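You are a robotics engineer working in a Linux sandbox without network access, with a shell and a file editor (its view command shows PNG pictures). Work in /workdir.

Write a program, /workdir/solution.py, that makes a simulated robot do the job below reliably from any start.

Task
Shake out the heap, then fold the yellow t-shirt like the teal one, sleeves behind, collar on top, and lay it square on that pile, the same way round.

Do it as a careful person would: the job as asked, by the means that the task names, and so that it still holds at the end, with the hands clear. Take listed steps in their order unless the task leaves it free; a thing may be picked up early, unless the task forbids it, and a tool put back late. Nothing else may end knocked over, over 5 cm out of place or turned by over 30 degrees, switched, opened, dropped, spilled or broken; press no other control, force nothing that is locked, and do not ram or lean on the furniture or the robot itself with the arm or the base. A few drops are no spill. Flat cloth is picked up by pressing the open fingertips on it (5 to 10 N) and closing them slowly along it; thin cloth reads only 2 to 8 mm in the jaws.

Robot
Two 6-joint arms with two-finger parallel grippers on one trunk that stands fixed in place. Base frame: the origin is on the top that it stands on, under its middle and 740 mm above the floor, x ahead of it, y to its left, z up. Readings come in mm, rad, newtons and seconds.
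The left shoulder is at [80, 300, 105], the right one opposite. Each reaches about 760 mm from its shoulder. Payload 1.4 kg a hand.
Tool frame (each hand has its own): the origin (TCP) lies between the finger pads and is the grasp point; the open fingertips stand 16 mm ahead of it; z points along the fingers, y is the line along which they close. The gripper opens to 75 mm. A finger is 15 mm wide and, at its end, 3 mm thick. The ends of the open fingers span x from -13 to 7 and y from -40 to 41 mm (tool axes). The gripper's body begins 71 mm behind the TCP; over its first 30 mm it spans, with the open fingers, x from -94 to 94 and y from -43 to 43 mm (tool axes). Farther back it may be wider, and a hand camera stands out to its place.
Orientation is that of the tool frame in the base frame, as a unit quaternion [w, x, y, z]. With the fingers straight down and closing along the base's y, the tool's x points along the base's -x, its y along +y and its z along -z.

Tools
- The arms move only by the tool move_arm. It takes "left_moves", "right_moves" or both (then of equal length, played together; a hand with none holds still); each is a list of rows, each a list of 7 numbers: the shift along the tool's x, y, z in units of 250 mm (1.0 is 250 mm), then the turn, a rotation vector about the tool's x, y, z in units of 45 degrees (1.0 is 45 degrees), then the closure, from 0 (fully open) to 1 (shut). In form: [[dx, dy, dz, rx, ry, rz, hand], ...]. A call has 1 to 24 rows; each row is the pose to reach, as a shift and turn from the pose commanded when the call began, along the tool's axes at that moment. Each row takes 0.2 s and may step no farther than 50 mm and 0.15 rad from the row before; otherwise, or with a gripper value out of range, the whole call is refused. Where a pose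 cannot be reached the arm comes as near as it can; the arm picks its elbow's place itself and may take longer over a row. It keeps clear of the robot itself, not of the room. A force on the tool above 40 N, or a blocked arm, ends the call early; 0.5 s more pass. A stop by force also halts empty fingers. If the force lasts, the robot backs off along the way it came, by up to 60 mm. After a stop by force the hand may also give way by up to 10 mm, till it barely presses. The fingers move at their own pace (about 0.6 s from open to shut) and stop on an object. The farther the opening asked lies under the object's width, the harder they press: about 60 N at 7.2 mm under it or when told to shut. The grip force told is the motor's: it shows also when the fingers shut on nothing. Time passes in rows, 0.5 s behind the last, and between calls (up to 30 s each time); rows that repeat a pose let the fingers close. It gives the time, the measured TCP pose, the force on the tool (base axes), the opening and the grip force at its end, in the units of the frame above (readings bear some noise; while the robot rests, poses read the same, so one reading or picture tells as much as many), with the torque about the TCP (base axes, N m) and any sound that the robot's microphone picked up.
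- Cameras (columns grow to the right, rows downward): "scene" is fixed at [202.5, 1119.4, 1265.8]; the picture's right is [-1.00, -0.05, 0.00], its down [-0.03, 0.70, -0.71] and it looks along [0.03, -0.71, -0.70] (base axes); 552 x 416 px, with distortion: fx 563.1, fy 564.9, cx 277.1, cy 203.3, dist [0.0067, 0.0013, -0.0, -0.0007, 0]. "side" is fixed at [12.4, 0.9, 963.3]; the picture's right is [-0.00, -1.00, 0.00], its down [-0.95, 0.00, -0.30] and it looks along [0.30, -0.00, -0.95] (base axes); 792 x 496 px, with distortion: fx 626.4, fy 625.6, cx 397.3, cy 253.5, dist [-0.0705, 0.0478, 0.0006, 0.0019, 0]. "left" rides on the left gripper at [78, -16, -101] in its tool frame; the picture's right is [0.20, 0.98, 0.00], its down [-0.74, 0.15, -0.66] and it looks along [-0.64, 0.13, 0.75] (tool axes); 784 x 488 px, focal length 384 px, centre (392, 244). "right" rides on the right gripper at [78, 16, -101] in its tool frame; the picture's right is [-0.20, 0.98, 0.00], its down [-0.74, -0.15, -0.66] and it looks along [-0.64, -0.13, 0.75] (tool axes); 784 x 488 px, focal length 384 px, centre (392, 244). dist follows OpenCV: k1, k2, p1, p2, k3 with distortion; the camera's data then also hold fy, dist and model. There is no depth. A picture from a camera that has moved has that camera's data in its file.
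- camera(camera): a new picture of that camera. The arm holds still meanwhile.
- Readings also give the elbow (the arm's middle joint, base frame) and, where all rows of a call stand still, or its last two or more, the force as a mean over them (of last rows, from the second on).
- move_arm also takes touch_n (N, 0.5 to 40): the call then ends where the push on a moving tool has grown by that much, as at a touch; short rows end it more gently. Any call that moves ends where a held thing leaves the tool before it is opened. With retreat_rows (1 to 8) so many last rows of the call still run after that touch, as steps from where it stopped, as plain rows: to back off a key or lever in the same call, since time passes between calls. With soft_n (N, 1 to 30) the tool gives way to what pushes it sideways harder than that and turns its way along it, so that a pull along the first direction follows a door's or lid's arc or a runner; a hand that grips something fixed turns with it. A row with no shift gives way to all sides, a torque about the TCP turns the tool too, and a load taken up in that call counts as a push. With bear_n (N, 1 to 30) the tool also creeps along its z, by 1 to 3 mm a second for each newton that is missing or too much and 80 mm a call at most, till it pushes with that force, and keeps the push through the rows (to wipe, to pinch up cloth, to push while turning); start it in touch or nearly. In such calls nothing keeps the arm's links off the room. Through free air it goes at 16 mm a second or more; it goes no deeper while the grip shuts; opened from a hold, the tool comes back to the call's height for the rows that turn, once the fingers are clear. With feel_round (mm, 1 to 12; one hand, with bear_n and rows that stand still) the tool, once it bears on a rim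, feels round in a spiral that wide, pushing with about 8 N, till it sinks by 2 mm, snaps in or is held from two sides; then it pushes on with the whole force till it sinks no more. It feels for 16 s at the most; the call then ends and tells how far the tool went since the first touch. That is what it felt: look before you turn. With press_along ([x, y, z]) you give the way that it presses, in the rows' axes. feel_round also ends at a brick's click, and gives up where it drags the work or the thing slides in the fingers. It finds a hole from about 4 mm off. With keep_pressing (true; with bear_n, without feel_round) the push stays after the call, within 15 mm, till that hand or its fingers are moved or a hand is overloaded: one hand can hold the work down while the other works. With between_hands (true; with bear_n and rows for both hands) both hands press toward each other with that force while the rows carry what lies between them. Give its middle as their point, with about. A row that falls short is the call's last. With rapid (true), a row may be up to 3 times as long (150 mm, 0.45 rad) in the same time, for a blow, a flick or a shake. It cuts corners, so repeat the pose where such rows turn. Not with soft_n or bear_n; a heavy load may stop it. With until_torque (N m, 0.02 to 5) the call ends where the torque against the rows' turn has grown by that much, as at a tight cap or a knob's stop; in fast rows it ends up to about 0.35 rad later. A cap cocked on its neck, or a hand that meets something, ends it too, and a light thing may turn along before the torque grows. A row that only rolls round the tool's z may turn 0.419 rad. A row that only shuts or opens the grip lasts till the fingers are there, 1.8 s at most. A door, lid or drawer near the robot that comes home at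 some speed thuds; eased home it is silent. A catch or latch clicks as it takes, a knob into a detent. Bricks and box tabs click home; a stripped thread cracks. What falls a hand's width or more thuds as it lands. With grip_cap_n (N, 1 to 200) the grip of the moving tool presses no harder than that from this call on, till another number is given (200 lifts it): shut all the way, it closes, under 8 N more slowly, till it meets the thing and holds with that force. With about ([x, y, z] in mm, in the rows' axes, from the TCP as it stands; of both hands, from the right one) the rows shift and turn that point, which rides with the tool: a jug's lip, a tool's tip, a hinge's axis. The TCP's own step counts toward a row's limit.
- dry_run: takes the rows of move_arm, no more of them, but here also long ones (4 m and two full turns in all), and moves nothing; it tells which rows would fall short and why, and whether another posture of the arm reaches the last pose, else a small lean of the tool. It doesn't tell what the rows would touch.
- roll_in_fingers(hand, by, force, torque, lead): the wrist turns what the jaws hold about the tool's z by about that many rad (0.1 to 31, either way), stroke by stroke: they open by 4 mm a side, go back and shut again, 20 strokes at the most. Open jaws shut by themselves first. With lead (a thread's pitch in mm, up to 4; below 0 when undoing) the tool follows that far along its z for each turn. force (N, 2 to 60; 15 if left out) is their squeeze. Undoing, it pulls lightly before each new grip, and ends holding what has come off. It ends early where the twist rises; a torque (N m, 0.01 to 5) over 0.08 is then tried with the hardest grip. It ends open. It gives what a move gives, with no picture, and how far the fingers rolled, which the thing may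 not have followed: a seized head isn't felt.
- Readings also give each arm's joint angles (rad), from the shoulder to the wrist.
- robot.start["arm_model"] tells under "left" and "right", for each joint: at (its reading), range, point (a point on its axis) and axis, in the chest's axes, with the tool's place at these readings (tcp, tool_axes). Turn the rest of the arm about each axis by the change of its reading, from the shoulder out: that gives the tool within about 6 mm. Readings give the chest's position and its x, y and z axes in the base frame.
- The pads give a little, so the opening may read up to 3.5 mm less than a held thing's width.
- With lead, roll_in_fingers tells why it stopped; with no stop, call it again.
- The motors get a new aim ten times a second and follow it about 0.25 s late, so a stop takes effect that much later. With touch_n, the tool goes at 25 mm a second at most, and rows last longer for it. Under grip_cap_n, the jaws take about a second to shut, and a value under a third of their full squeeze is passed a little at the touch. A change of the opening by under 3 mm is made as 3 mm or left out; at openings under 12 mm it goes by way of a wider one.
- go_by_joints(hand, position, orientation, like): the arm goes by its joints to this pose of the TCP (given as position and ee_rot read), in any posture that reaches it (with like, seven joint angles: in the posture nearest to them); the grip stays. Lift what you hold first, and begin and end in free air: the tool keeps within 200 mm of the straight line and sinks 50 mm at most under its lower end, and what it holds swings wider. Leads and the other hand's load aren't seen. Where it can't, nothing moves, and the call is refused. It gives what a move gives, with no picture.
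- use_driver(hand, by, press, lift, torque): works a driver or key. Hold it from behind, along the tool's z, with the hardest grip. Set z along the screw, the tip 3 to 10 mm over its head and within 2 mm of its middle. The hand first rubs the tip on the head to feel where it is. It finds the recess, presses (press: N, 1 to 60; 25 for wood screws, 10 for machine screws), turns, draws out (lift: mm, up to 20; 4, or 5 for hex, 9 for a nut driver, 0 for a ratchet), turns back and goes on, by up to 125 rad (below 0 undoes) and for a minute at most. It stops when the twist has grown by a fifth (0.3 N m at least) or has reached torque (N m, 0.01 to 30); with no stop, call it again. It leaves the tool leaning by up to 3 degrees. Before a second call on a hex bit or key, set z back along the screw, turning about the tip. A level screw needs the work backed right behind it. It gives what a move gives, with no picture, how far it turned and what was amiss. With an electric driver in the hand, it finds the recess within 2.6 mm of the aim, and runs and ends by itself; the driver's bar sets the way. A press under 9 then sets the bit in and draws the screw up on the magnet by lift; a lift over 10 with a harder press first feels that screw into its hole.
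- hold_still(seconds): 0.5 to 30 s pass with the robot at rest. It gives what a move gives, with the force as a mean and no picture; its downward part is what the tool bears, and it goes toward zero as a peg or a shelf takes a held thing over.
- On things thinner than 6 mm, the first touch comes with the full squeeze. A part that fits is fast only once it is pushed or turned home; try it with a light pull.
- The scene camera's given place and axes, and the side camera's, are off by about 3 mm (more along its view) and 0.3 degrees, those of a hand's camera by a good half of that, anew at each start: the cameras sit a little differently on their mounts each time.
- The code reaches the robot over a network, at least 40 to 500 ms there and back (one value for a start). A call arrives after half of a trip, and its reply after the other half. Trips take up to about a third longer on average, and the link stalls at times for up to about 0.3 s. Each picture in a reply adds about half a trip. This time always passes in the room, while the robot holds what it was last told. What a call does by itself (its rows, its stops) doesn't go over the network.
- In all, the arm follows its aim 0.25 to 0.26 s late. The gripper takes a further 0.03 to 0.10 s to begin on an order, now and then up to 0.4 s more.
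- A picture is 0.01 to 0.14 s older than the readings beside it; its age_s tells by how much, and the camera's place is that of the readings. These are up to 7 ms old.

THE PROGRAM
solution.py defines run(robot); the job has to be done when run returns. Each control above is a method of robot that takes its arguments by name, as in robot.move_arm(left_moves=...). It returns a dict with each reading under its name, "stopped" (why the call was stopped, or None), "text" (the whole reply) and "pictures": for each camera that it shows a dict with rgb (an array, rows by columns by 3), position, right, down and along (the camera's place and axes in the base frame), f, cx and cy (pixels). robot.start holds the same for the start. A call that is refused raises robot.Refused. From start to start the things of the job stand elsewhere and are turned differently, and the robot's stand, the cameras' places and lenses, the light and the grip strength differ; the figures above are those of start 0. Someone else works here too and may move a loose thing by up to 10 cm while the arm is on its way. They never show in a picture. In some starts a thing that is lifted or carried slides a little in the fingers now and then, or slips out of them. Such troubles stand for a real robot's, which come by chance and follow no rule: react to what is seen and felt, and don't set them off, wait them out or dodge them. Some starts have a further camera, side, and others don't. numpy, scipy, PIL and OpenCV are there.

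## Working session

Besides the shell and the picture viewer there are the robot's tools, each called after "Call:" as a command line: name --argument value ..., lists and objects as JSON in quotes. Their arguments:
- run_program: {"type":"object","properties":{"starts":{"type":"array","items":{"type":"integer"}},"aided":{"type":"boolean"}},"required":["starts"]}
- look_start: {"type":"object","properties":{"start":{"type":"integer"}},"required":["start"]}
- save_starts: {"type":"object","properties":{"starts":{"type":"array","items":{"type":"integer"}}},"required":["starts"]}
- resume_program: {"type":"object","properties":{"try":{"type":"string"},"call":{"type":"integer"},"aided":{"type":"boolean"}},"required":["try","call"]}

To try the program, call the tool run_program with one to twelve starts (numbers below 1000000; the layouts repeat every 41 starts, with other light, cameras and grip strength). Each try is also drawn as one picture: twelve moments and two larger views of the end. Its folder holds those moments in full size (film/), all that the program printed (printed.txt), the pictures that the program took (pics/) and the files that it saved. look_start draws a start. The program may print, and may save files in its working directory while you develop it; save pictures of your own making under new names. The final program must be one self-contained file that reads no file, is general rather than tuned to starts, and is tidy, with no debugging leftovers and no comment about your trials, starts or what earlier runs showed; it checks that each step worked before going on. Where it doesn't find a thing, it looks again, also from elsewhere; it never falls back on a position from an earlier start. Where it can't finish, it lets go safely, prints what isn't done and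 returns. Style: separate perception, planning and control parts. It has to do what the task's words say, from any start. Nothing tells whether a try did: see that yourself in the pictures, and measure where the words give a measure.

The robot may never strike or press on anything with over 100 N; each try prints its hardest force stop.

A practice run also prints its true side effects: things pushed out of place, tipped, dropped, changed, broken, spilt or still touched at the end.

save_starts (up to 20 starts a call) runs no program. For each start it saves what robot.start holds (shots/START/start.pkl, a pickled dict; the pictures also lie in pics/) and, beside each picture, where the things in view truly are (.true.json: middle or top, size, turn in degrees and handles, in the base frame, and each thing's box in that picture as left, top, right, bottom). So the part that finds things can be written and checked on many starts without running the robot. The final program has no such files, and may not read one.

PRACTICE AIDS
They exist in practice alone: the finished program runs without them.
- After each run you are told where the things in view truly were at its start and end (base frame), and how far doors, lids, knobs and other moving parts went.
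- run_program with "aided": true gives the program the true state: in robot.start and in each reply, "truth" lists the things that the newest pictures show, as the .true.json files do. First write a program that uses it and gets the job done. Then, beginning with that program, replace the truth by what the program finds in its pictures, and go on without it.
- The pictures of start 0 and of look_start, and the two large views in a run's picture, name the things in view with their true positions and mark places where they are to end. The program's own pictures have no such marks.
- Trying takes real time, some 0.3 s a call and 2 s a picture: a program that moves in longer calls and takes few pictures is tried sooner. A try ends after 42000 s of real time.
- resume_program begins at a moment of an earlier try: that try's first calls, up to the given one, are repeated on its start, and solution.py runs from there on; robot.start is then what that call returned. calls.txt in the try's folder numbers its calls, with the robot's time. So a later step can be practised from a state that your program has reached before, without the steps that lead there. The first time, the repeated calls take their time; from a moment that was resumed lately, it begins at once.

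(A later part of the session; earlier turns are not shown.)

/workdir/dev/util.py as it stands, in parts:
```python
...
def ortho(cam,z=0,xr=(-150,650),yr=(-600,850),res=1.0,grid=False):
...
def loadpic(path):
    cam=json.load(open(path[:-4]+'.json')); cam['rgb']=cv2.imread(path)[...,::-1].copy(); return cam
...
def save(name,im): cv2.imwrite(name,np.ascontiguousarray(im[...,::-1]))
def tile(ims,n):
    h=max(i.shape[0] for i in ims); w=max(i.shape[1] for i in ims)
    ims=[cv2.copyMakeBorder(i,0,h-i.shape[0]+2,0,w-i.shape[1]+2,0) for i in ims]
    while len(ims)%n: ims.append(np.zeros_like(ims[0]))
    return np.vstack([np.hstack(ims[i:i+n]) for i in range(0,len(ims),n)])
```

View /workdir/tmp/a.png

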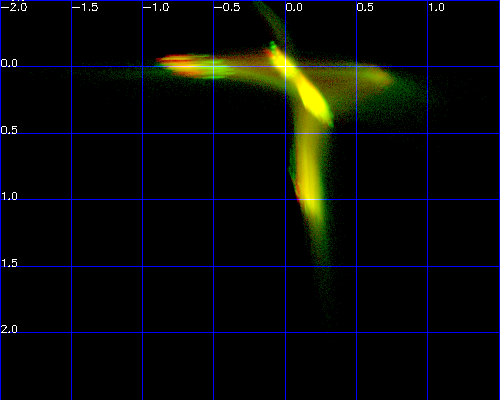

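```bash
cd /workdir; mkdir -p src; cat > src/00_head.py <<'EOF'
"""Shake out a crumpled t-shirt, fold it like the ones on the pile and lay it on that pile.

Units are mm, rad and N in the robot's base frame, unless a name says otherwise.
"""
from dataclasses import dataclass, field, replace

import cv2
import numpy as np
from scipy import ndimage, optimize
from scipy.spatial import cKDTree
from scipy.spatial.transform import Rotation

cv2.setNumThreads(1)

HANDS = ("left", "right")


class GiveUp(Exception):
    """The job can't be finished; the message tells why."""


def unit(v):
    v = np.asarray(v, float)
    return v / max(np.linalg.norm(v), 1e-9)


def heading(v):
    return float(np.arctan2(v[1], v[0]))


def direction(angle):
    return np.array([np.cos(angle), np.sin(angle)])


def left_of(v):
    return np.array([-v[1], v[0]], float)


def wrap(angle):
    return (angle + np.pi) % (2 * np.pi) - np.pi


def at_height(xy, z):
    return np.array([xy[0], xy[1], z], float)

EOF
cat > src/20_control.py <<'EOF'

# ----------------------------------------------------------------------------------------------
# Control: the arms' kinematics and moves
# ----------------------------------------------------------------------------------------------

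OPEN, SHUT = 0.0, 1.0
FULL_GAP = 75.0
TIP_AHEAD = 16.0


def tool_axes(yaw, lean=0.0):
    """Fingers down and closing level, across `yaw`; their tips lean toward `yaw` by `lean`."""
    return Rotation.from_euler("ZY", [yaw, np.pi - lean]).as_matrix()


def turn_between(a, b):
    """The rotation vector that takes the axes a to the axes b, in the base frame."""
    return Rotation.from_matrix(b @ a.T).as_rotvec()


def turned(axes, rotvec):
    return Rotation.from_rotvec(rotvec).as_matrix() @ axes


@dataclass
class Pose:
    position: np.ndarray
    axes: np.ndarray
    grip: float = OPEN

    def moved(self, shift):
        return replace(self, position=self.position + np.asarray(shift, float))

    def toward(self, other, part):
        return Pose(self.position + part * (other.position - self.position),
                    turned(self.axes, part * turn_between(self.axes, other.axes)),
                    self.grip + part * (other.grip - self.grip))


class Arm:
    """The kinematics of one arm, from the model that the robot gives."""

    JOINTS = [0, 1, 3, 4, 5, 6]
    LIMIT_MARGIN = np.array([0.1, 0.1, 0.25, 0.05, 0.1, 0.06])

    def __init__(self, model, chest):
        self.rest = np.array(model["at"])[self.JOINTS]
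        limits = np.array(model["range"])[self.JOINTS]
        self.low, self.high = limits[:, 0] + self.LIMIT_MARGIN, limits[:, 1] - self.LIMIT_MARGIN
        self.points = np.array(model["point"])[self.JOINTS] + chest
        self.axes = np.array([unit(a) for a in np.array(model["axis"])[self.JOINTS]])
        self.cross = [np.cross(np.eye(3), a) for a in self.axes]
        self.tcp = np.array(model["tcp"]) + chest
        self.tool = Rotation.from_matrix(np.array(model["tool_axes"]).T).as_matrix()
        self.foot = self.points[0, :2]

    def forward(self, joints):
        """The TCP, the tool's axes, and a point and the axis of each joint."""
        rot, shift, points, axes = np.eye(3), np.zeros(3), [], []
        for point, axis, k, angle in zip(self.points, self.axes, self.cross, joints - self.rest):
            points.append(rot @ point + shift)
            axes.append(rot @ axis)
            step = np.eye(3) + np.sin(angle) * k + (1 - np.cos(angle)) * k @ k
            shift = shift + rot @ (point - step @ point)
            rot = rot @ step
        return rot @ self.tcp + shift, rot @ self.tool, np.array(points), np.array(axes)

    def solve(self, pose, seed=None):
        """Joints that reach the position, with the tool turned as nearly as the limits allow.

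        Also gives the tool's axes there, and by how much position and turn fall short.
        """
        if seed is None:
            seed = self.rest.copy()
            seed[0] += self.axes[0, 2] * self.bearing(pose.position)
        joints, weight = np.clip(seed, self.low, self.high), 25.0
        for _ in range(40):
            tcp, tool, points, axes = self.forward(joints)
            error = np.r_[pose.position - tcp, weight * turn_between(tool, pose.axes)]
            jacobian = np.r_[np.cross(axes, tcp - points).T, weight * axes.T]
            free = np.ones(6, bool)
            while True:
                j = jacobian * free
                step = np.linalg.solve(j.T @ j + 30 * np.eye(6), j.T @ error)
                blocked = free & (((joints <= self.low) & (step < 0)) | ((joints >= self.high) & (step > 0)))
                if not blocked.any():
                    break
                free &= ~blocked
            size = np.abs(step).max()
            if size < 1e-3:
                break
            joints = np.clip(joints + step * min(1.0, 0.3 / size), self.low, self.high)
        return joints, tool, np.linalg.norm(error[:3]), np.linalg.norm(error[3:]) / weight

    def bearing(self, point):
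        return heading(np.asarray(point[:2]) - self.foot)

    def distance(self, point):
        return float(np.linalg.norm(np.asarray(point[:2]) - self.foot))


class Body:
    """Both arms: keeps the commanded poses and turns paths in the base frame into rows."""

    ROWS_A_CALL = 24

    def __init__(self, robot):
        self.robot = robot
        self.reading = robot.start
        chest = np.array(robot.start["chest position"])
        self.arms = {h: Arm(robot.start["arm_model"][h], chest) for h in HANDS}
        self.pose, self.joints = {}, {}
        for hand in HANDS:
            self._take_measured_pose(hand, OPEN if self.gap(hand) > 20 else SHUT)

    def gap(self, hand):
        return self.reading[hand + "_finger_gap"]

    def position(self, hand):
        return np.array(self.reading[hand + "_position"], float)

    def force(self, hand):
        return np.array(self.reading[hand + "_ft_force"], float)

    def _take_measured_pose(self, hand, grip):
        w, x, y, z = self.reading[hand + "_ee_rot"]
        self.pose[hand] = Pose(self.position(hand), Rotation.from_quat([x, y, z, w]).as_matrix(), grip)
        self.joints[hand] = np.array(self.reading[hand + "_joint angles"])[Arm.JOINTS]

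    def picture(self, camera):
        return self.robot.camera(camera=camera)["pictures"][camera]

    def jump(self, hand, pose):
        """Go through free air by the joints; this also sets the commanded pose anew."""
        joints, axes, _, _ = self.arms[hand].solve(pose)
        x, y, z, w = Rotation.from_matrix(axes).as_quat()
        self.reading = self.robot.go_by_joints(
            hand=hand, position=pose.position.tolist(), orientation=[w, x, y, z],
            like=np.insert(joints, 2, 0.0).tolist())
        self.pose[hand] = Pose(pose.position, axes, self.pose[hand].grip)
        self.joints[hand] = joints

    def move(self, *waypoints, step=48.0, rapid=False):
        """Go through waypoints, each a dict of hand: Pose, and of "step" (mm a row) or "rows".

        The tools lean where the arms need it. Returns False if the move was stopped.
        """
        hands = [h for h in HANDS if any(h in w for w in waypoints)]
        longest, widest = (148.0, 0.44) if rapid else (49.0, 0.146)
        rows, now, joints = [], dict(self.pose), dict(self.joints)
        for waypoint in waypoints:
            goal = {h: waypoint.get(h, now[h]) for h in hands}
            length = max(np.linalg.norm(goal[h].position - now[h].position) for h in hands)
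            count = max(waypoint.get("rows", int(np.ceil(length / waypoint.get("step", step)))),
                        int(np.ceil(length / longest)), 1)
            while True:
                part, end_joints, worst = self._sample(now, goal, joints, count)
                if worst <= widest:
                    break
                if count > 150:
                    raise GiveUp("an arm finds no smooth way to its next place")
                count = max(count + 1, int(count * min(worst / widest, 2.0)))
            rows += part
            now.update(part[-1])
            joints.update(end_joints)
        for first in range(0, len(rows), self.ROWS_A_CALL):
            if not self._play(rows[first:first + self.ROWS_A_CALL], rapid):
                return False
        self.joints = joints
        return True

    def _sample(self, start, goal, joints, count):
        """Rows along straight lines, the joints at their end and the widest turn of a row."""
        rows, joints, worst = [{} for _ in range(count)], dict(joints), 0.0
        for hand in goal:
            arm, last = self.arms[hand], start[hand]
            end = replace(goal[hand], axes=self._reachable_axes(hand, goal[hand], None))
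            for k, row in enumerate(rows):
                pose = start[hand].toward(end, (k + 1) / count)
                joints[hand], axes, _, short = arm.solve(pose, joints[hand])
                row[hand] = replace(pose, axes=axes) if short > 0.01 else pose
                worst = max(worst, np.linalg.norm(turn_between(last.axes, row[hand].axes)))
                last = row[hand]
        return rows, joints, worst

    def _reachable_axes(self, hand, pose, seed):
        _, axes, _, short = self.arms[hand].solve(pose, seed)
        return axes if short > 0.01 else pose.axes

    def _play(self, rows, rapid):
        moves = {}
        for hand in rows[0]:
            start = self.pose[hand]
            moves[hand + "_moves"] = [
                np.r_[start.axes.T @ (row[hand].position - start.position) / 250.0,
                      start.axes.T @ turn_between(start.axes, row[hand].axes) / (np.pi / 4),
                      np.clip(row[hand].grip, OPEN, SHUT)].tolist() for row in rows]
        self.reading = self.robot.move_arm(**moves, **({"rapid": True} if rapid else {}))
        if self.reading["stopped"]:
            for hand in rows[0]:
                self._take_measured_pose(hand, self.pose[hand].grip)
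            return False
        self.pose.update(rows[-1])
        return True

EOF
cat > src/10_vision.py <<'EOF'

# ----------------------------------------------------------------------------------------------
# Perception: cameras and colours
# ----------------------------------------------------------------------------------------------

def project(picture, points):
    """Pixels of points in the base frame; those behind the camera land far outside."""
    offset = np.asarray(points, float) - picture["position"]
    depth = offset @ picture["along"]
    x, y = (offset @ picture[axis] / np.maximum(depth, 1.0) for axis in ("right", "down"))
    hidden = (depth <= 1.0) | (x * x + y * y > 2.0)
    if picture.get("dist") is not None:
        k1, k2, p1, p2, k3 = picture["dist"]
        r2 = x * x + y * y
        gain = 1 + r2 * (k1 + r2 * (k2 + r2 * k3))
        x, y = (x * gain + 2 * p1 * x * y + p2 * (r2 + 2 * x * x),
                y * gain + 2 * p2 * x * y + p1 * (r2 + 2 * y * y))
    pixels = np.stack([picture["f"] * x + picture["cx"], picture.get("fy", picture["f"]) * y + picture["cy"]], -1)
    pixels[hidden] = -1e4
    return pixels


class Map:
    """A grid over the table as seen from above: rows run along -x and columns along -y."""

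    FAR, NEAR, LEFT, RIGHT, CELL = 620.0, 0.0, 760.0, -520.0, 1.5
    SHAPE = (int((FAR - NEAR) / CELL), int((LEFT - RIGHT) / CELL))

    @classmethod
    def points(cls, cells):
        """Base x, y of (row, column) pairs."""
        return np.array([cls.FAR, cls.LEFT]) - cls.CELL * np.asarray(cells, float)

    @classmethod
    def cells(cls, points):
        return (np.array([cls.FAR, cls.LEFT]) - np.asarray(points, float)[..., :2]) / cls.CELL

    @classmethod
    def grid(cls):
        return cls.points(np.moveaxis(np.indices(cls.SHAPE), 0, -1))

    @classmethod
    def draw(cls, picture, height):
        """The picture laid on the level plane at this height, and which cells it covers."""
        pixels = project(picture, np.dstack([cls.grid(), np.full(cls.SHAPE, height)])).astype(np.float32)
        rgb = cv2.remap(picture["rgb"], pixels[..., 0], pixels[..., 1], cv2.INTER_CUBIC)
        rows, columns = picture["rgb"].shape[:2]
        return rgb, np.all((pixels >= 1) & (pixels <= [columns - 2, rows - 2]), axis=-1)


def chroma(rgb):
    """Log ratios red/green and green/blue, which hardly change with light and shade."""
    log = np.log(cv2.GaussianBlur(rgb.astype(np.float32), (0, 0), 0.8) + 4.0)
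    return log[..., 0] - log[..., 1], log[..., 1] - log[..., 2]


def is_yellow(rgb):
    red, yellow = chroma(rgb)
    return (yellow - 0.6 * red > 0.46) & (red > -0.15)


def largest_part(mask):
    labels, count = ndimage.label(mask)
    if count == 0:
        return mask
    return labels == 1 + np.argmax(np.bincount(labels.ravel())[1:])

EOF
cat > dev/hook.py <<'EOF'

import os, time, json, pickle, sys, traceback
_LOG=open('log.txt','a')
def log(*a):
    print(*[np.round(x,1).tolist() if isinstance(x,np.ndarray) else (round(x,2) if isinstance(x,float) else x) for x in a],file=_LOG,flush=True)
START=int(''.join(c for c in os.getcwd().split('start')[-1].split('_')[0] if c.isdigit()) or 0)
class Spy:
    def __init__(s,r):
        s._r=r; s.start=r.start; s.Refused=r.Refused; s.n=0; s.truth=None; s.t0=time.time(); s._truth(r.start)
    def _truth(s,out):
        for t in out.get('truth') or []:
            if 'yellow' in t['name']: s.truth=t
    def __getattr__(s,name):
        f=getattr(s._r,name)
        def g(**kw):
            t=time.time()
            try: out=f(**kw)
            except Exception as e:
                log('REFUSED',name,str(e)[:300]); raise
            s.n+=1; s._truth(out)
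            if name=='camera':
                T=s.truth or {}
                log(f"#{s.n} t={out.get('time')} cam {kw['camera']} open={T.get('lies_open')} top={T.get('top_z')} own={T.get('own_corners')} neck={T.get('neck')}".replace('.0,',',').replace('.0]',']'))
            elif name!='dry_run':
                hs=[h for h in HANDS if h+'_moves' in kw or kw.get('hand')==h]
                log(f"#{s.n} t={out['time']} real {time.time()-t:.0f} {name} n={len(kw.get(hs[0]+'_moves',[])) if hs else 0}",*[f"| {h[0]} {np.round(out[h+'_position']).astype(int).tolist()} gap {out[h+'_finger_gap']} F {np.round(out[h+'_ft_force']).astype(int).tolist()}" for h in hs],out['stopped'] or '',*[l for l in out['text'].split('\n') if ':' not in l[:45] and not l.startswith('stopped') or 'sound' in l or 'short' in l])
            return out
        return g
def keep(name,rgb): cv2.imwrite(name+'.png',np.ascontiguousarray(rgb[...,::-1]))
EOF
cat > dev/e3.py <<'EOF'
D=np.radians
def park(b):
    b.move({h:Pose(np.array([190.,s*540,230]),tool_axes(s*D(62),D(30)),b.pose[h].grip) for h,s in (('left',1),('right',-1))})
def pinch(b,h,xy,yaw,gap=50,z=8):
    g=1-gap/75
    R=tool_axes(yaw,0)
    b.move({h:Pose(at_height(xy,130),R,g)})
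    b.move({h:Pose(at_height(xy,35),R,g)},{h:Pose(at_height(xy,z),R,g),'rows':2})
    b.move({h:Pose(at_height(xy,z+2),R,1),'rows':4})
def run(robot):
    robot=Spy(robot); b=Body(robot)
    b.jump('left',Pose(np.array([300.,330,250]),tool_axes(D(-90),D(50))))
    T=robot.truth; c=np.array(T['centre'][:2])
    v={1:0,8:1,24:2,26:3,13:4,15:5,23:6,36:7}[START]
    k=[3,3,2,2,2,2,3,3][v]
    p=np.array(T['own_corners'][k][:2]); d=unit(p-c); p=p-d*15
    yaw=heading(d)+(np.pi/2 if v%2 else 0)
    az=b.arms['right'].bearing(p); yaw=az+wrap(2*(yaw-az))/2
    pinch(b,'right',p,yaw)
    b.picture('right')
    top=Pose(np.array([350.,-100,560]),tool_axes(D(35),D(90)),1)
    b.move({'right':top})
    b.picture('left'); b.picture('side')
    if v%4 in (0,1): way=[{'right':top.moved([0,0,dz]),'rows':1} for dz in (-140,0)*3]
    elif v%4==2: way=[{'right':top.moved([0,0,dz]),'rows':1} for dz in (-140,-140,0,0)*2]
    else: way=[{'right':top.moved([0,dy,0]),'rows':1} for dy in (70,-70,70,-70,70,0)]
    b.move(*way,rapid=True)
    b.picture('left'); b.picture('side')
    b.move({'right':Pose(np.array([330.,120,440]),tool_axes(D(55),D(80)),1)},{'right':Pose(np.array([330.,-300,60]),tool_axes(D(20),D(20)),1)})
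    b.move({'right':replace(b.pose['right'].moved([0,0,5]),grip=0.),'rows':2},{'right':replace(b.pose['right'].moved([0,-30,100]),grip=0.)})
    park(b)
    b.picture('side')
EOF
cat > dev/mk.sh <<'EOF'
#!/bin/bash
cd /workdir; cat src/*.py dev/hook.py "$@" > solution.py; python3 -m py_compile solution.py; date
EOF
chmod +x dev/mk.sh; dev/mk.sh dev/e3.py
cat > dev/fake.py <<'EOF'
"""a kinematic stand-in for the robot, to catch plain errors before a run"""
import sys,os,pickle,json,glob,copy,numpy as np
from scipy.spatial.transform import Rotation as Rot
class Fake:
    class Refused(Exception): pass
    def __init__(s,n):
        s.start=pickle.load(open(f'/workdir/shots/{n}/start.pkl','rb'))
        s.start['truth']=json.load(open(f'/workdir/shots/{n}/pics/000_side.true.json'))['things']
        s.st=copy.deepcopy(s.start); s.pics=s.start['pictures']
    def out(s): return dict(s.st,text='',stopped=None)
    def camera(s,camera): return dict(s.out(),pictures={camera:s.pics[camera]})
    def hold_still(s,seconds): s.st['time']+=seconds; return s.out()
    def go_by_joints(s,hand,position,orientation,like=None):
        s.st[hand+'_position']=list(position); s.st[hand+'_ee_rot']=list(orientation); s.st['time']+=2; return s.out()
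    def move_arm(s,rapid=False,**kw):
        for h in ('left','right'):
            if h+'_moves' not in kw: continue
            m=np.array(kw[h+'_moves']); assert len(m)<=24
            q=s.st[h+'_ee_rot']; R=Rot.from_quat([*q[1:],q[0]]); k=3 if rapid else 1
            mm=np.r_[np.zeros((1,7)),m]
            assert np.linalg.norm(np.diff(mm[:,:3],axis=0),axis=1).max()*250<=50*k
            rr=Rot.from_rotvec(mm[:,3:6]*np.pi/4); assert (rr[:-1].inv()*rr[1:]).magnitude().max()<=0.15*k
            if np.linalg.norm(np.diff(mm[:,3:6],axis=0),axis=1).max()*np.pi/4>0.15*k: print('rotvec step',np.linalg.norm(np.diff(mm[:,3:6],axis=0),axis=1).max()*np.pi/4)
            s.st[h+'_position']=(np.array(s.st[h+'_position'])+R.apply(m[-1,:3]*250)).tolist()
            q=(R*rr[-1]).as_quat(); s.st[h+'_ee_rot']=[q[3],*q[:3]]; s.st[h+'_finger_gap']=round(max(75*(1-m[-1,6]),4),1)
        s.st['time']=round(s.st['time']+0.7+0.2*len(m),1)
        return s.out()
if __name__=='__main__':
    n=int(sys.argv[1]); d=f'/workdir/tmp/fake_start{n}'; os.makedirs(d,exist_ok=True); os.chdir(d)
    if os.path.exists('log.txt'): os.remove('log.txt')
    sys.path.insert(0,'/workdir'); import solution
    solution.run(Fake(n)); print(open('log.txt').read() if os.path.exists('log.txt') else '')
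EOF
time python3 dev/fake.py 1 | cut -c1-120
```

```text
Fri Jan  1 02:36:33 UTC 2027
#1 t=2.0 real 0 go_by_joints n=0 | l [300, 330, 250] gap 75.1 F [0, -1, 0]  
#2 t=4.1 real 0 move_arm n=7 | r [287, -156, 130] gap 50.0 F [0, 1, 0]  
#3 t=5.6 real 0 move_arm n=4 | r [287, -156, 8] gap 50.0 F [0, 1, 0]  
#4 t=7.1 real 0 move_arm n=4 | r [287, -156, 10] gap 4 F [0, 1, 0]  
#5 t=7.1 cam right open=0.2 top=111.0 own=[[254, -225, 1], [326, -216, 1], [382, -319, 1], [278, -144, 1]] neck=[417, -2
#6 t=10.8 real 0 move_arm n=15 | r [350, -100, 560] gap 4 F [0, 1, 0]  
#7 t=10.8 cam left open=0.2 top=111.0 own=[[254, -225, 1], [326, -216, 1], [382, -319, 1], [278, -144, 1]] neck=[417, -2
#8 t=10.8 cam side open=0.2 top=111.0 own=[[254, -225, 1], [326, -216, 1], [382, -319, 1], [278, -144, 1]] neck=[417, -2
#9 t=12.7 real 0 move_arm n=6 | r [350, -100, 560] gap 4 F [0, 1, 0]  
#10 t=12.7 cam left open=0.2 top=111.0 own=[[254, -225, 1], [326, -216, 1], [382, -319, 1], [278, -144, 1]] neck=[417, -
#11 t=12.7 cam side open=0.2 top=111.0 own=[[254, -225, 1], [326, -216, 1], [382, -319, 1], [278, -144, 1]] neck=[417, -
#12 t=17.0 real 0 move_arm n=18 | r [330, -300, 60] gap 4 F [0, 1, 0]  
#13 t=18.7 real 0 move_arm n=5 | r [330, -330, 160] gap 75.0 F [0, 1, 0]  
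#14 t=22.6 real 0 move_arm n=16 | l [190, 540, 230] gap 75.0 F [0, -1, 0] | r [190, -540, 230] gap 75.0 F [0, 1, 0]  
#15 t=22.6 cam side open=0.2 top=111.0 own=[[254, -225, 1], [326, -216, 1], [382, -319, 1], [278, -144, 1]] neck=[417, -

real	0m0.863s
user	0m0.846s
sys	0m0.118s
```

Call:
run_program --starts '[1,8,24,26,13,15,23,36]' --aided true

```text
start 1: the program ran to its end; ended at 27 s after 15 calls; force stops 0; side effects: none; picture: runs/007_start1/film.png
truly, at the start (base frame, mm): yellow t-shirt middle [333.0, -221.0, 32.0], its own corners (two of the hem, then the upper outer ends) [[254.0, -225.0, 1.0], [326.0, -216.0, 1.0], [382.0, -319.0, 1.0], [278.0, -144.0, 1.0]], the middle of its top edge [417.0, -243.0, 5.0], 20% lying open; folded teal t-shirt middle [330.0, 400.0, 31.0], turned 66.0 degrees; folded red t-shirt middle [332.0, 391.0, 10.0], turned 64.0 degrees
truly, at the end (base frame, mm): yellow t-shirt middle [369.0, -238.0, 31.0], its own corners (two of the hem, then the upper outer ends) [[354.0, -268.0, 1.0], [415.0, -229.0, 2.0], [393.0, -76.0, 3.0], [310.0, -288.0, 14.0]], the middle of its top edge [347.0, -172.0, 1.0], 22% lying open; folded teal t-shirt middle [330.0, 400.0, 31.0], turned 66.0 degrees; folded red t-shirt middle [332.0, 391.0, 10.0], turned 64.0 degrees

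start 8: the program ran to its end; ended at 34 s after 15 calls; force stops 0; side effects: none; picture: runs/007_start8/film.png
truly, at the start (base frame, mm): yellow t-shirt middle [333.0, -221.0, 32.0], its own corners (two of the hem, then the upper outer ends) [[254.0, -225.0, 1.0], [326.0, -216.0, 1.0], [382.0, -319.0, 1.0], [278.0, -144.0, 1.0]], the middle of its top edge [417.0, -243.0, 5.0], 20% lying open; folded teal t-shirt middle [300.0, 417.0, 31.0], turned 68.0 degrees; folded red t-shirt middle [301.0, 409.0, 10.0], turned 66.0 degrees
truly, at the end (base frame, mm): yellow t-shirt middle [348.0, -159.0, 18.0], its own corners (two of the hem, then the upper outer ends) [[256.0, -71.0, 2.0], [336.0, -79.0, 2.0], [372.0, -26.0, 1.0], [331.0, -247.0, 40.0]], the middle of its top edge [458.0, -158.0, 2.0], 40% lying open; folded teal t-shirt middle [300.0, 417.0, 31.0], turned 68.0 degrees; folded red t-shirt middle [301.0, 409.0, 10.0], turned 66.0 degrees

start 24: the program ran to its end; ended at 29 s after 15 calls; force stops 0; side effects: none; picture: runs/007_start24/film.png
truly, at the start (base frame, mm): yellow t-shirt middle [333.0, -221.0, 32.0], its own corners (two of the hem, then the upper outer ends) [[254.0, -225.0, 1.0], [326.0, -216.0, 1.0], [382.0, -319.0, 1.0], [278.0, -144.0, 1.0]], the middle of its top edge [417.0, -243.0, 5.0], 20% lying open; folded teal t-shirt middle [284.0, 406.0, 31.0], turned 65.0 degrees; folded red t-shirt middle [286.0, 397.0, 10.0], turned 62.0 degrees
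truly, at the end (base frame, mm): yellow t-shirt middle [314.0, -82.0, 13.0], its own corners (two of the hem, then the upper outer ends) [[322.0, 146.0, 2.0], [248.0, -14.0, 26.0], [346.0, -334.0, 2.0], [268.0, 50.0, 1.0]], the middle of its top edge [375.0, -140.0, 2.0], 35% lying open; folded teal t-shirt middle [284.0, 406.0, 31.0], turned 65.0 degrees; folded red t-shirt middle [286.0, 397.0, 10.0], turned 62.0 degrees

start 26: the program ran to its end; ended at 25 s after 15 calls; force stops 0; side effects: none; picture: runs/007_start26/film.png
truly, at the start (base frame, mm): yellow t-shirt middle [333.0, -221.0, 32.0], its own corners (two of the hem, then the upper outer ends) [[254.0, -225.0, 1.0], [326.0, -216.0, 1.0], [382.0, -319.0, 1.0], [278.0, -144.0, 1.0]], the middle of its top edge [417.0, -243.0, 5.0], 20% lying open; folded teal t-shirt middle [335.0, 362.0, 31.0], turned 101.0 degrees; folded red t-shirt middle [336.0, 353.0, 10.0], turned 99.0 degrees
truly, at the end (base frame, mm): yellow t-shirt middle [323.0, -31.0, 15.0], its own corners (two of the hem, then the upper outer ends) [[404.0, 173.0, 2.0], [291.0, 18.0, 21.0], [345.0, -252.0, 1.0], [267.0, 170.0, 6.0]], the middle of its top edge [366.0, -17.0, 21.0], 35% lying open; folded teal t-shirt middle [335.0, 362.0, 31.0], turned 101.0 degrees; folded red t-shirt middle [336.0, 353.0, 10.0], turned 99.0 degrees

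start 13: the program ran to its end; ended at 29 s after 15 calls; force stops 0; side effects: none; picture: runs/007_start13/film.png
truly, at the start (base frame, mm): yellow t-shirt middle [327.0, -239.0, 32.0], its own corners (two of the hem, then the upper outer ends) [[406.0, -235.0, 1.0], [334.0, -244.0, 1.0], [278.0, -141.0, 1.0], [382.0, -316.0, 1.0]], the middle of its top edge [243.0, -217.0, 5.0], 21% lying open; folded teal t-shirt middle [322.0, 374.0, 31.0], turned 121.0 degrees; folded red t-shirt middle [326.0, 376.0, 10.0], turned 119.0 degrees
truly, at the end (base frame, mm): yellow t-shirt middle [313.0, -79.0, 14.0], its own corners (two of the hem, then the upper outer ends) [[279.0, 151.0, 2.0], [270.0, -28.0, 44.0], [343.0, -327.0, 9.0], [276.0, 11.0, 1.0]], the middle of its top edge [327.0, -126.0, 2.0], 34% lying open; folded teal t-shirt middle [322.0, 374.0, 31.0], turned 121.0 degrees; folded red t-shirt middle [326.0, 376.0, 10.0], turned 119.0 degrees

start 15: the program ran to its end; ended at 31 s after 15 calls; force stops 0; side effects: none; picture: runs/007_start15/film.png
truly, at the start (base frame, mm): yellow t-shirt middle [327.0, -239.0, 32.0], its own corners (two of the hem, then the upper outer ends) [[406.0, -235.0, 1.0], [334.0, -244.0, 1.0], [278.0, -141.0, 1.0], [382.0, -316.0, 1.0]], the middle of its top edge [243.0, -217.0, 5.0], 21% lying open; folded teal t-shirt middle [267.0, 451.0, 31.0], turned 102.0 degrees; folded red t-shirt middle [267.0, 442.0, 10.0], turned 99.0 degrees
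truly, at the end (base frame, mm): yellow t-shirt middle [343.0, -74.0, 15.0], its own corners (two of the hem, then the upper outer ends) [[301.0, -24.0, 2.0], [322.0, -30.0, 2.0], [320.0, -312.0, 17.0], [345.0, 74.0, 4.0]], the middle of its top edge [323.0, -121.0, 2.0], 37% lying open; folded teal t-shirt middle [267.0, 451.0, 31.0], turned 102.0 degrees; folded red t-shirt middle [267.0, 442.0, 10.0], turned 99.0 degrees

start 23: the program ran to its end; ended at 30 s after 15 calls; force stops 0; side effects: none; picture: runs/007_start23/film.png
truly, at the start (base frame, mm): yellow t-shirt middle [327.0, -139.0, 32.0], its own corners (two of the hem, then the upper outer ends) [[406.0, -135.0, 1.0], [334.0, -144.0, 1.0], [278.0, -41.0, 1.0], [382.0, -216.0, 1.0]], the middle of its top edge [243.0, -117.0, 5.0], 21% lying open; folded red t-shirt middle [246.0, 563.0, 10.0], turned 68.0 degrees; folded teal t-shirt middle [244.0, 570.0, 31.0], turned 70.0 degrees
truly, at the end (base frame, mm): yellow t-shirt middle [320.0, -135.0, 18.0], its own corners (two of the hem, then the upper outer ends) [[372.0, -123.0, 2.0], [324.0, 84.0, 2.0], [334.0, 29.0, 6.0], [353.0, -303.0, 35.0]], the middle of its top edge [340.0, -155.0, 2.0], 39% lying open; folded teal t-shirt middle [244.0, 570.0, 31.0], turned 70.0 degrees; folded red t-shirt middle [246.0, 563.0, 10.0], turned 68.0 degrees

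start 36: the program ran to its end; ended at 32 s after 15 calls; force stops 0; side effects: none; picture: runs/007_start36/film.png
truly, at the start (base frame, mm): yellow t-shirt middle [327.0, -239.0, 32.0], its own corners (two of the hem, then the upper outer ends) [[406.0, -235.0, 1.0], [334.0, -244.0, 1.0], [278.0, -141.0, 1.0], [382.0, -316.0, 1.0]], the middle of its top edge [243.0, -217.0, 5.0], 21% lying open; folded teal t-shirt middle [297.0, 417.0, 31.0], turned 112.0 degrees; folded red t-shirt middle [300.0, 413.0, 10.0], turned 109.0 degrees
truly, at the end (base frame, mm): yellow t-shirt middle [335.0, -114.0, 18.0], its own corners (two of the hem, then the upper outer ends) [[363.0, -99.0, 2.0], [311.0, 96.0, 2.0], [392.0, 62.0, 5.0], [353.0, -278.0, 1.0]], the middle of its top edge [301.0, -147.0, 2.0], 36% lying open; folded teal t-shirt middle [297.0, 417.0, 31.0], turned 112.0 degrees; folded red t-shirt middle [300.0, 413.0, 10.0], turned 109.0 degrees
```

```bash
cd /workdir; cut -c1-170 runs/007_start24/log.txt; ls runs/007_start24/pics | tr '\n' ' '; python3 -c "
import sys; sys.path.insert(0,'dev')
from util import *
ims=[]
for s in [1, 8, 24, 26, 13, 15, 23, 36]:
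    f=sorted(glob.glob(f'runs/007_start{s}/pics/*_side.png'))[-1]
    ims.append(ortho(loadpic(f),xr=(150,540),yr=(-400,250),res=1.3))
save('tmp/a.png',tile(ims,3))
ims=[]
for s in [1, 8, 24, 26, 13, 15, 23, 36]:
    fs=sorted(glob.glob(f'runs/007_start{s}/pics/*_left.png'))[1:]
    for f in fs: ims.append(cv2.resize(loadpic(f)['rgb'][::-1,::-1],None,fx=.5,fy=.5,interpolation=cv2.INTER_AREA))
save('tmp/b.png',tile(ims,4))
"
```

```text
#1 t=1.4 real 1 go_by_joints n=0 | l [302, 331, 250] gap 75.0 F [0, 0, 1] 
#2 t=3.6 real 2 move_arm n=8 | r [376, -304, 128] gap 50.0 F [2, 0, 1]  right joints allow a turn about the tool's z of: [1.047, -3.142]
#3 t=4.9 real 15 move_arm n=4 | r [377, -304, 16] gap 50.0 F [0, 0, 7]  right joints allow a turn about the tool's z of: [1.047, -3.142]
#4 t=11.7 real 115 move_arm n=4 | r [382, -302, 17] gap 4.8 F [0, 1, 5]  right joints allow a turn about the tool's z of: [1.047, -3.142]
#5 t=None cam right open=0.19 top=110.0 own=[[254, -225, 2], [327, -217, 1], [389, -316, 8], [278, -144, 1]] neck=[418, -244, 5]
#6 t=15.6 real 83 move_arm n=15 | r [352, -103, 556] gap 4.6 F [2, 0, 3]  right joints allow a turn about the tool's z of: [1.92, -1.92]
#7 t=None cam left open=0.11 top=584.0 own=[[415, -13, 102], [297, -31, 253], [361, -95, 572], [292, -107, 110]] neck=[415, -125, 328]
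#8 t=None cam side open=0.1 top=583.0 own=[[414, -18, 101], [327, -29, 249], [362, -95, 572], [295, -105, 109]] neck=[413, -138, 329]
#9 t=19.2 real 59 move_arm n=8 | r [353, -102, 557] gap 4.6 F [-1, 0, -5]  right joints allow a turn about the tool's z of: [1.92, -1.92]
#10 t=None cam left open=0.1 top=587.0 own=[[378, -20, 100], [302, -49, 252], [360, -93, 576], [317, -102, 111]] neck=[417, -150, 337]
#11 t=None cam side open=0.1 top=587.0 own=[[381, -22, 101], [308, -45, 252], [360, -93, 576], [316, -103, 111]] neck=[418, -146, 337]
#12 t=23.5 real 75 move_arm n=18 | r [330, -295, 64] gap 4.4 F [0, 1, 1]  right joints allow a turn about the tool's z of: [2.618, -1.745]
#13 t=25.1 real 18 move_arm n=5 | r [328, -329, 158] gap 74.6 F [-2, 1, -2]  right joints allow a turn about the tool's z of: [2.618, -1.571]
#14 t=28.9 real 5 move_arm n=16 | l [192, 538, 229] gap 75.0 F [0, -1, 0] | r [191, -538, 228] gap 74.6 F [0, 2, -2]  left joints allow a turn about the tool's z of: [2.0
#15 t=None cam side open=0.35 top=37.0 own=[[322, 146, 2], [248, -14, 26], [346, -334, 2], [268, 50, 1]] neck=[375, -140, 2]
000_left.json 000_left.png 000_right.json 000_right.png 000_scene.json 000_scene.png 000_side.json 000_side.png 006_right.json 006_right.png 008_left.json 008_left.png 009_side.json 009_side.png 012_left.json 012_left.png 013_side.json 013_side.png 018_side.json 018_side.png 
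```

View /workdir/tmp/a.png

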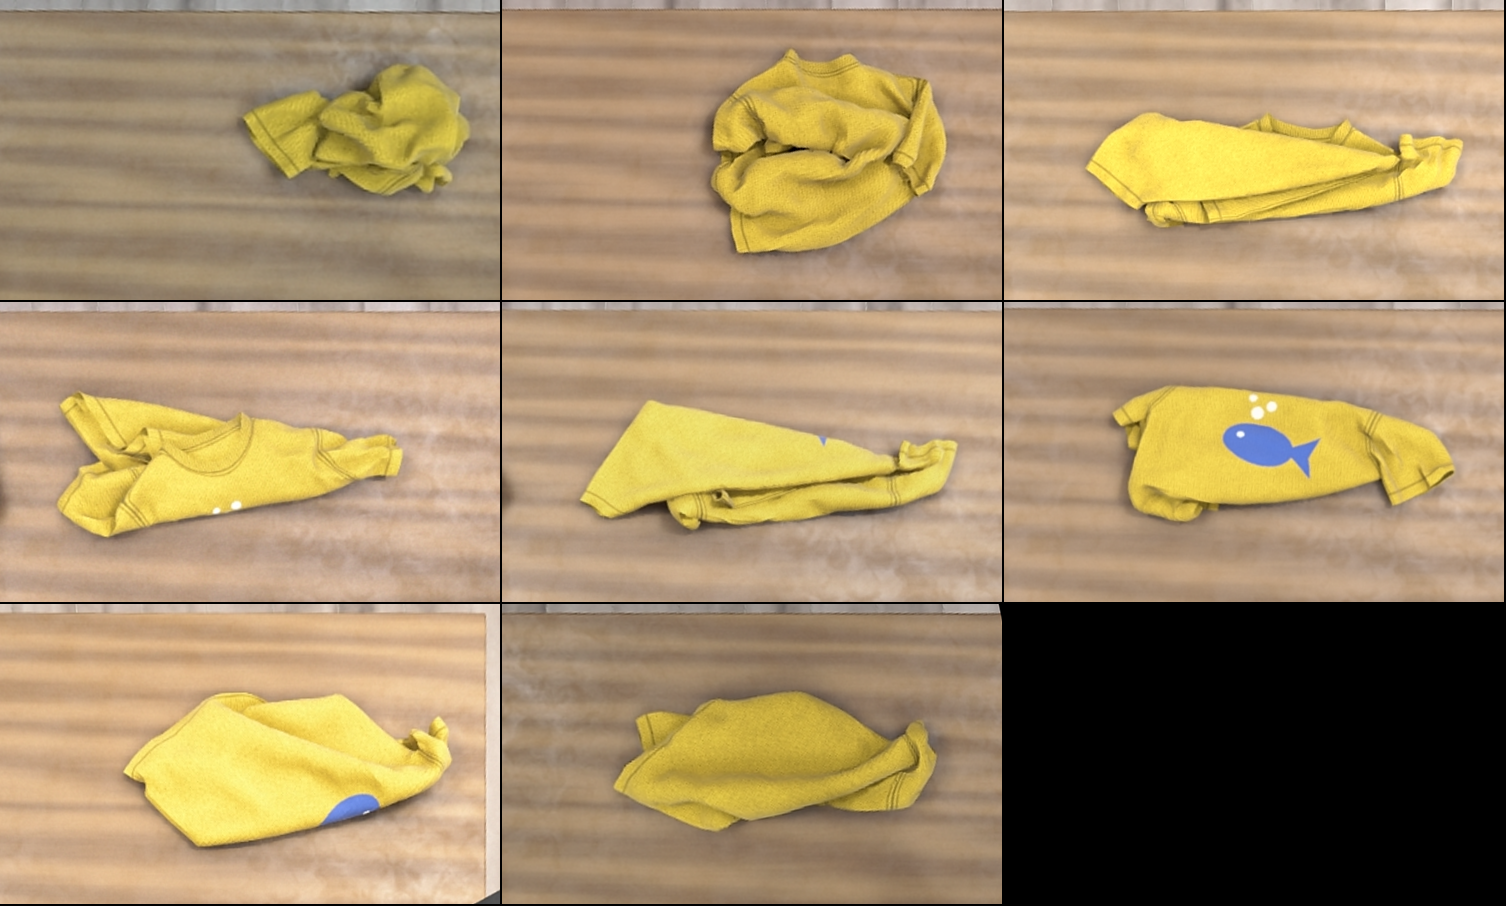

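View /workdir/tmp/b.png

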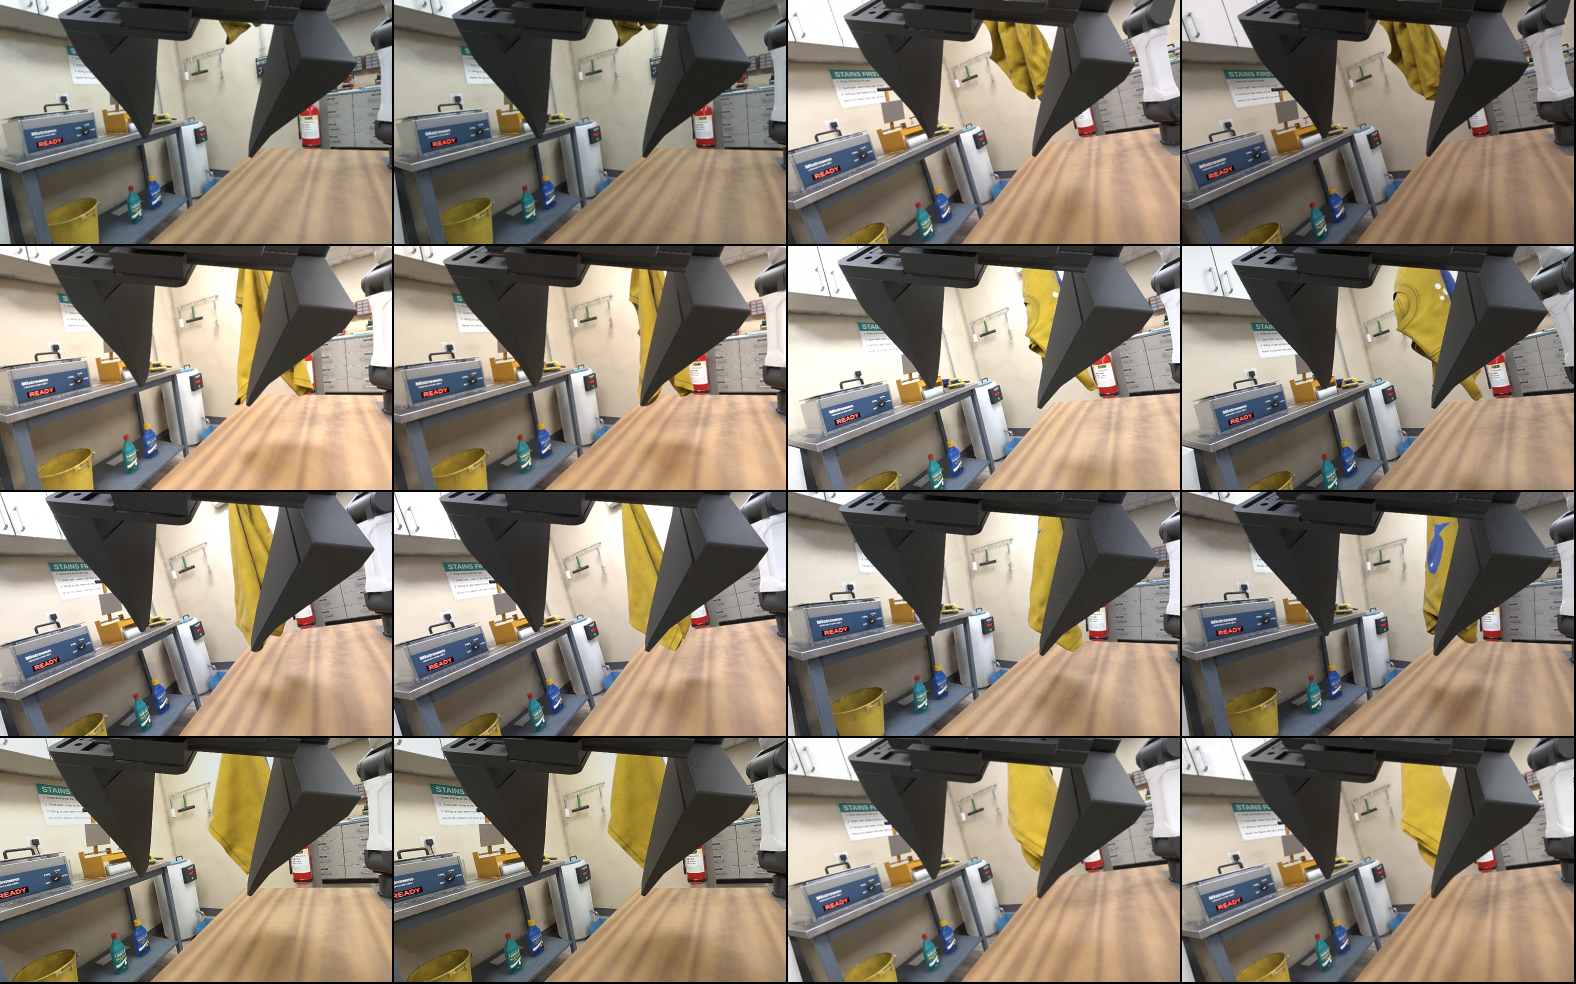

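```bash
cd /workdir; python3 -c "
import sys; sys.path.insert(0,'dev')
from util import *
from scipy import ndimage as ni
ims=[]
for s in [8, 24, 26, 15]:
    f=sorted(glob.glob(f'runs/007_start{s}/pics/*_side.png'))[-1]
    p=loadpic(f)
    o=ortho(p,z=5,xr=(200,490),yr=(-360,200),res=0.75)
    L=np.log(o[...,:2].astype(float).sum(-1)+8)
    sg=1.3/0.75
    xx=ni.gaussian_filter(L,sg,order=(2,0)); yy=ni.gaussian_filter(L,sg,order=(0,2)); xy=ni.gaussian_filter(L,sg,order=(1,1))
    l1=(xx+yy)/2+np.sqrt(((xx-yy)/2)**2+xy**2)
    r=(l1*sg*sg*4000).clip(0,255).astype(np.uint8)
    ims+=[o,np.dstack([r]*3)]
    print(s,p['f'],p['position'])
save('tmp/a.png',tile(ims,2))
"
```

```text
8 561.5 [126.7, 156.2, 975.2]
24 626.4 [100.9, 1.1, 987.5]
26 582.1 [108.3, 43.9, 986.3]
15 626.4 [172.5, -27.4, 988.3]
```

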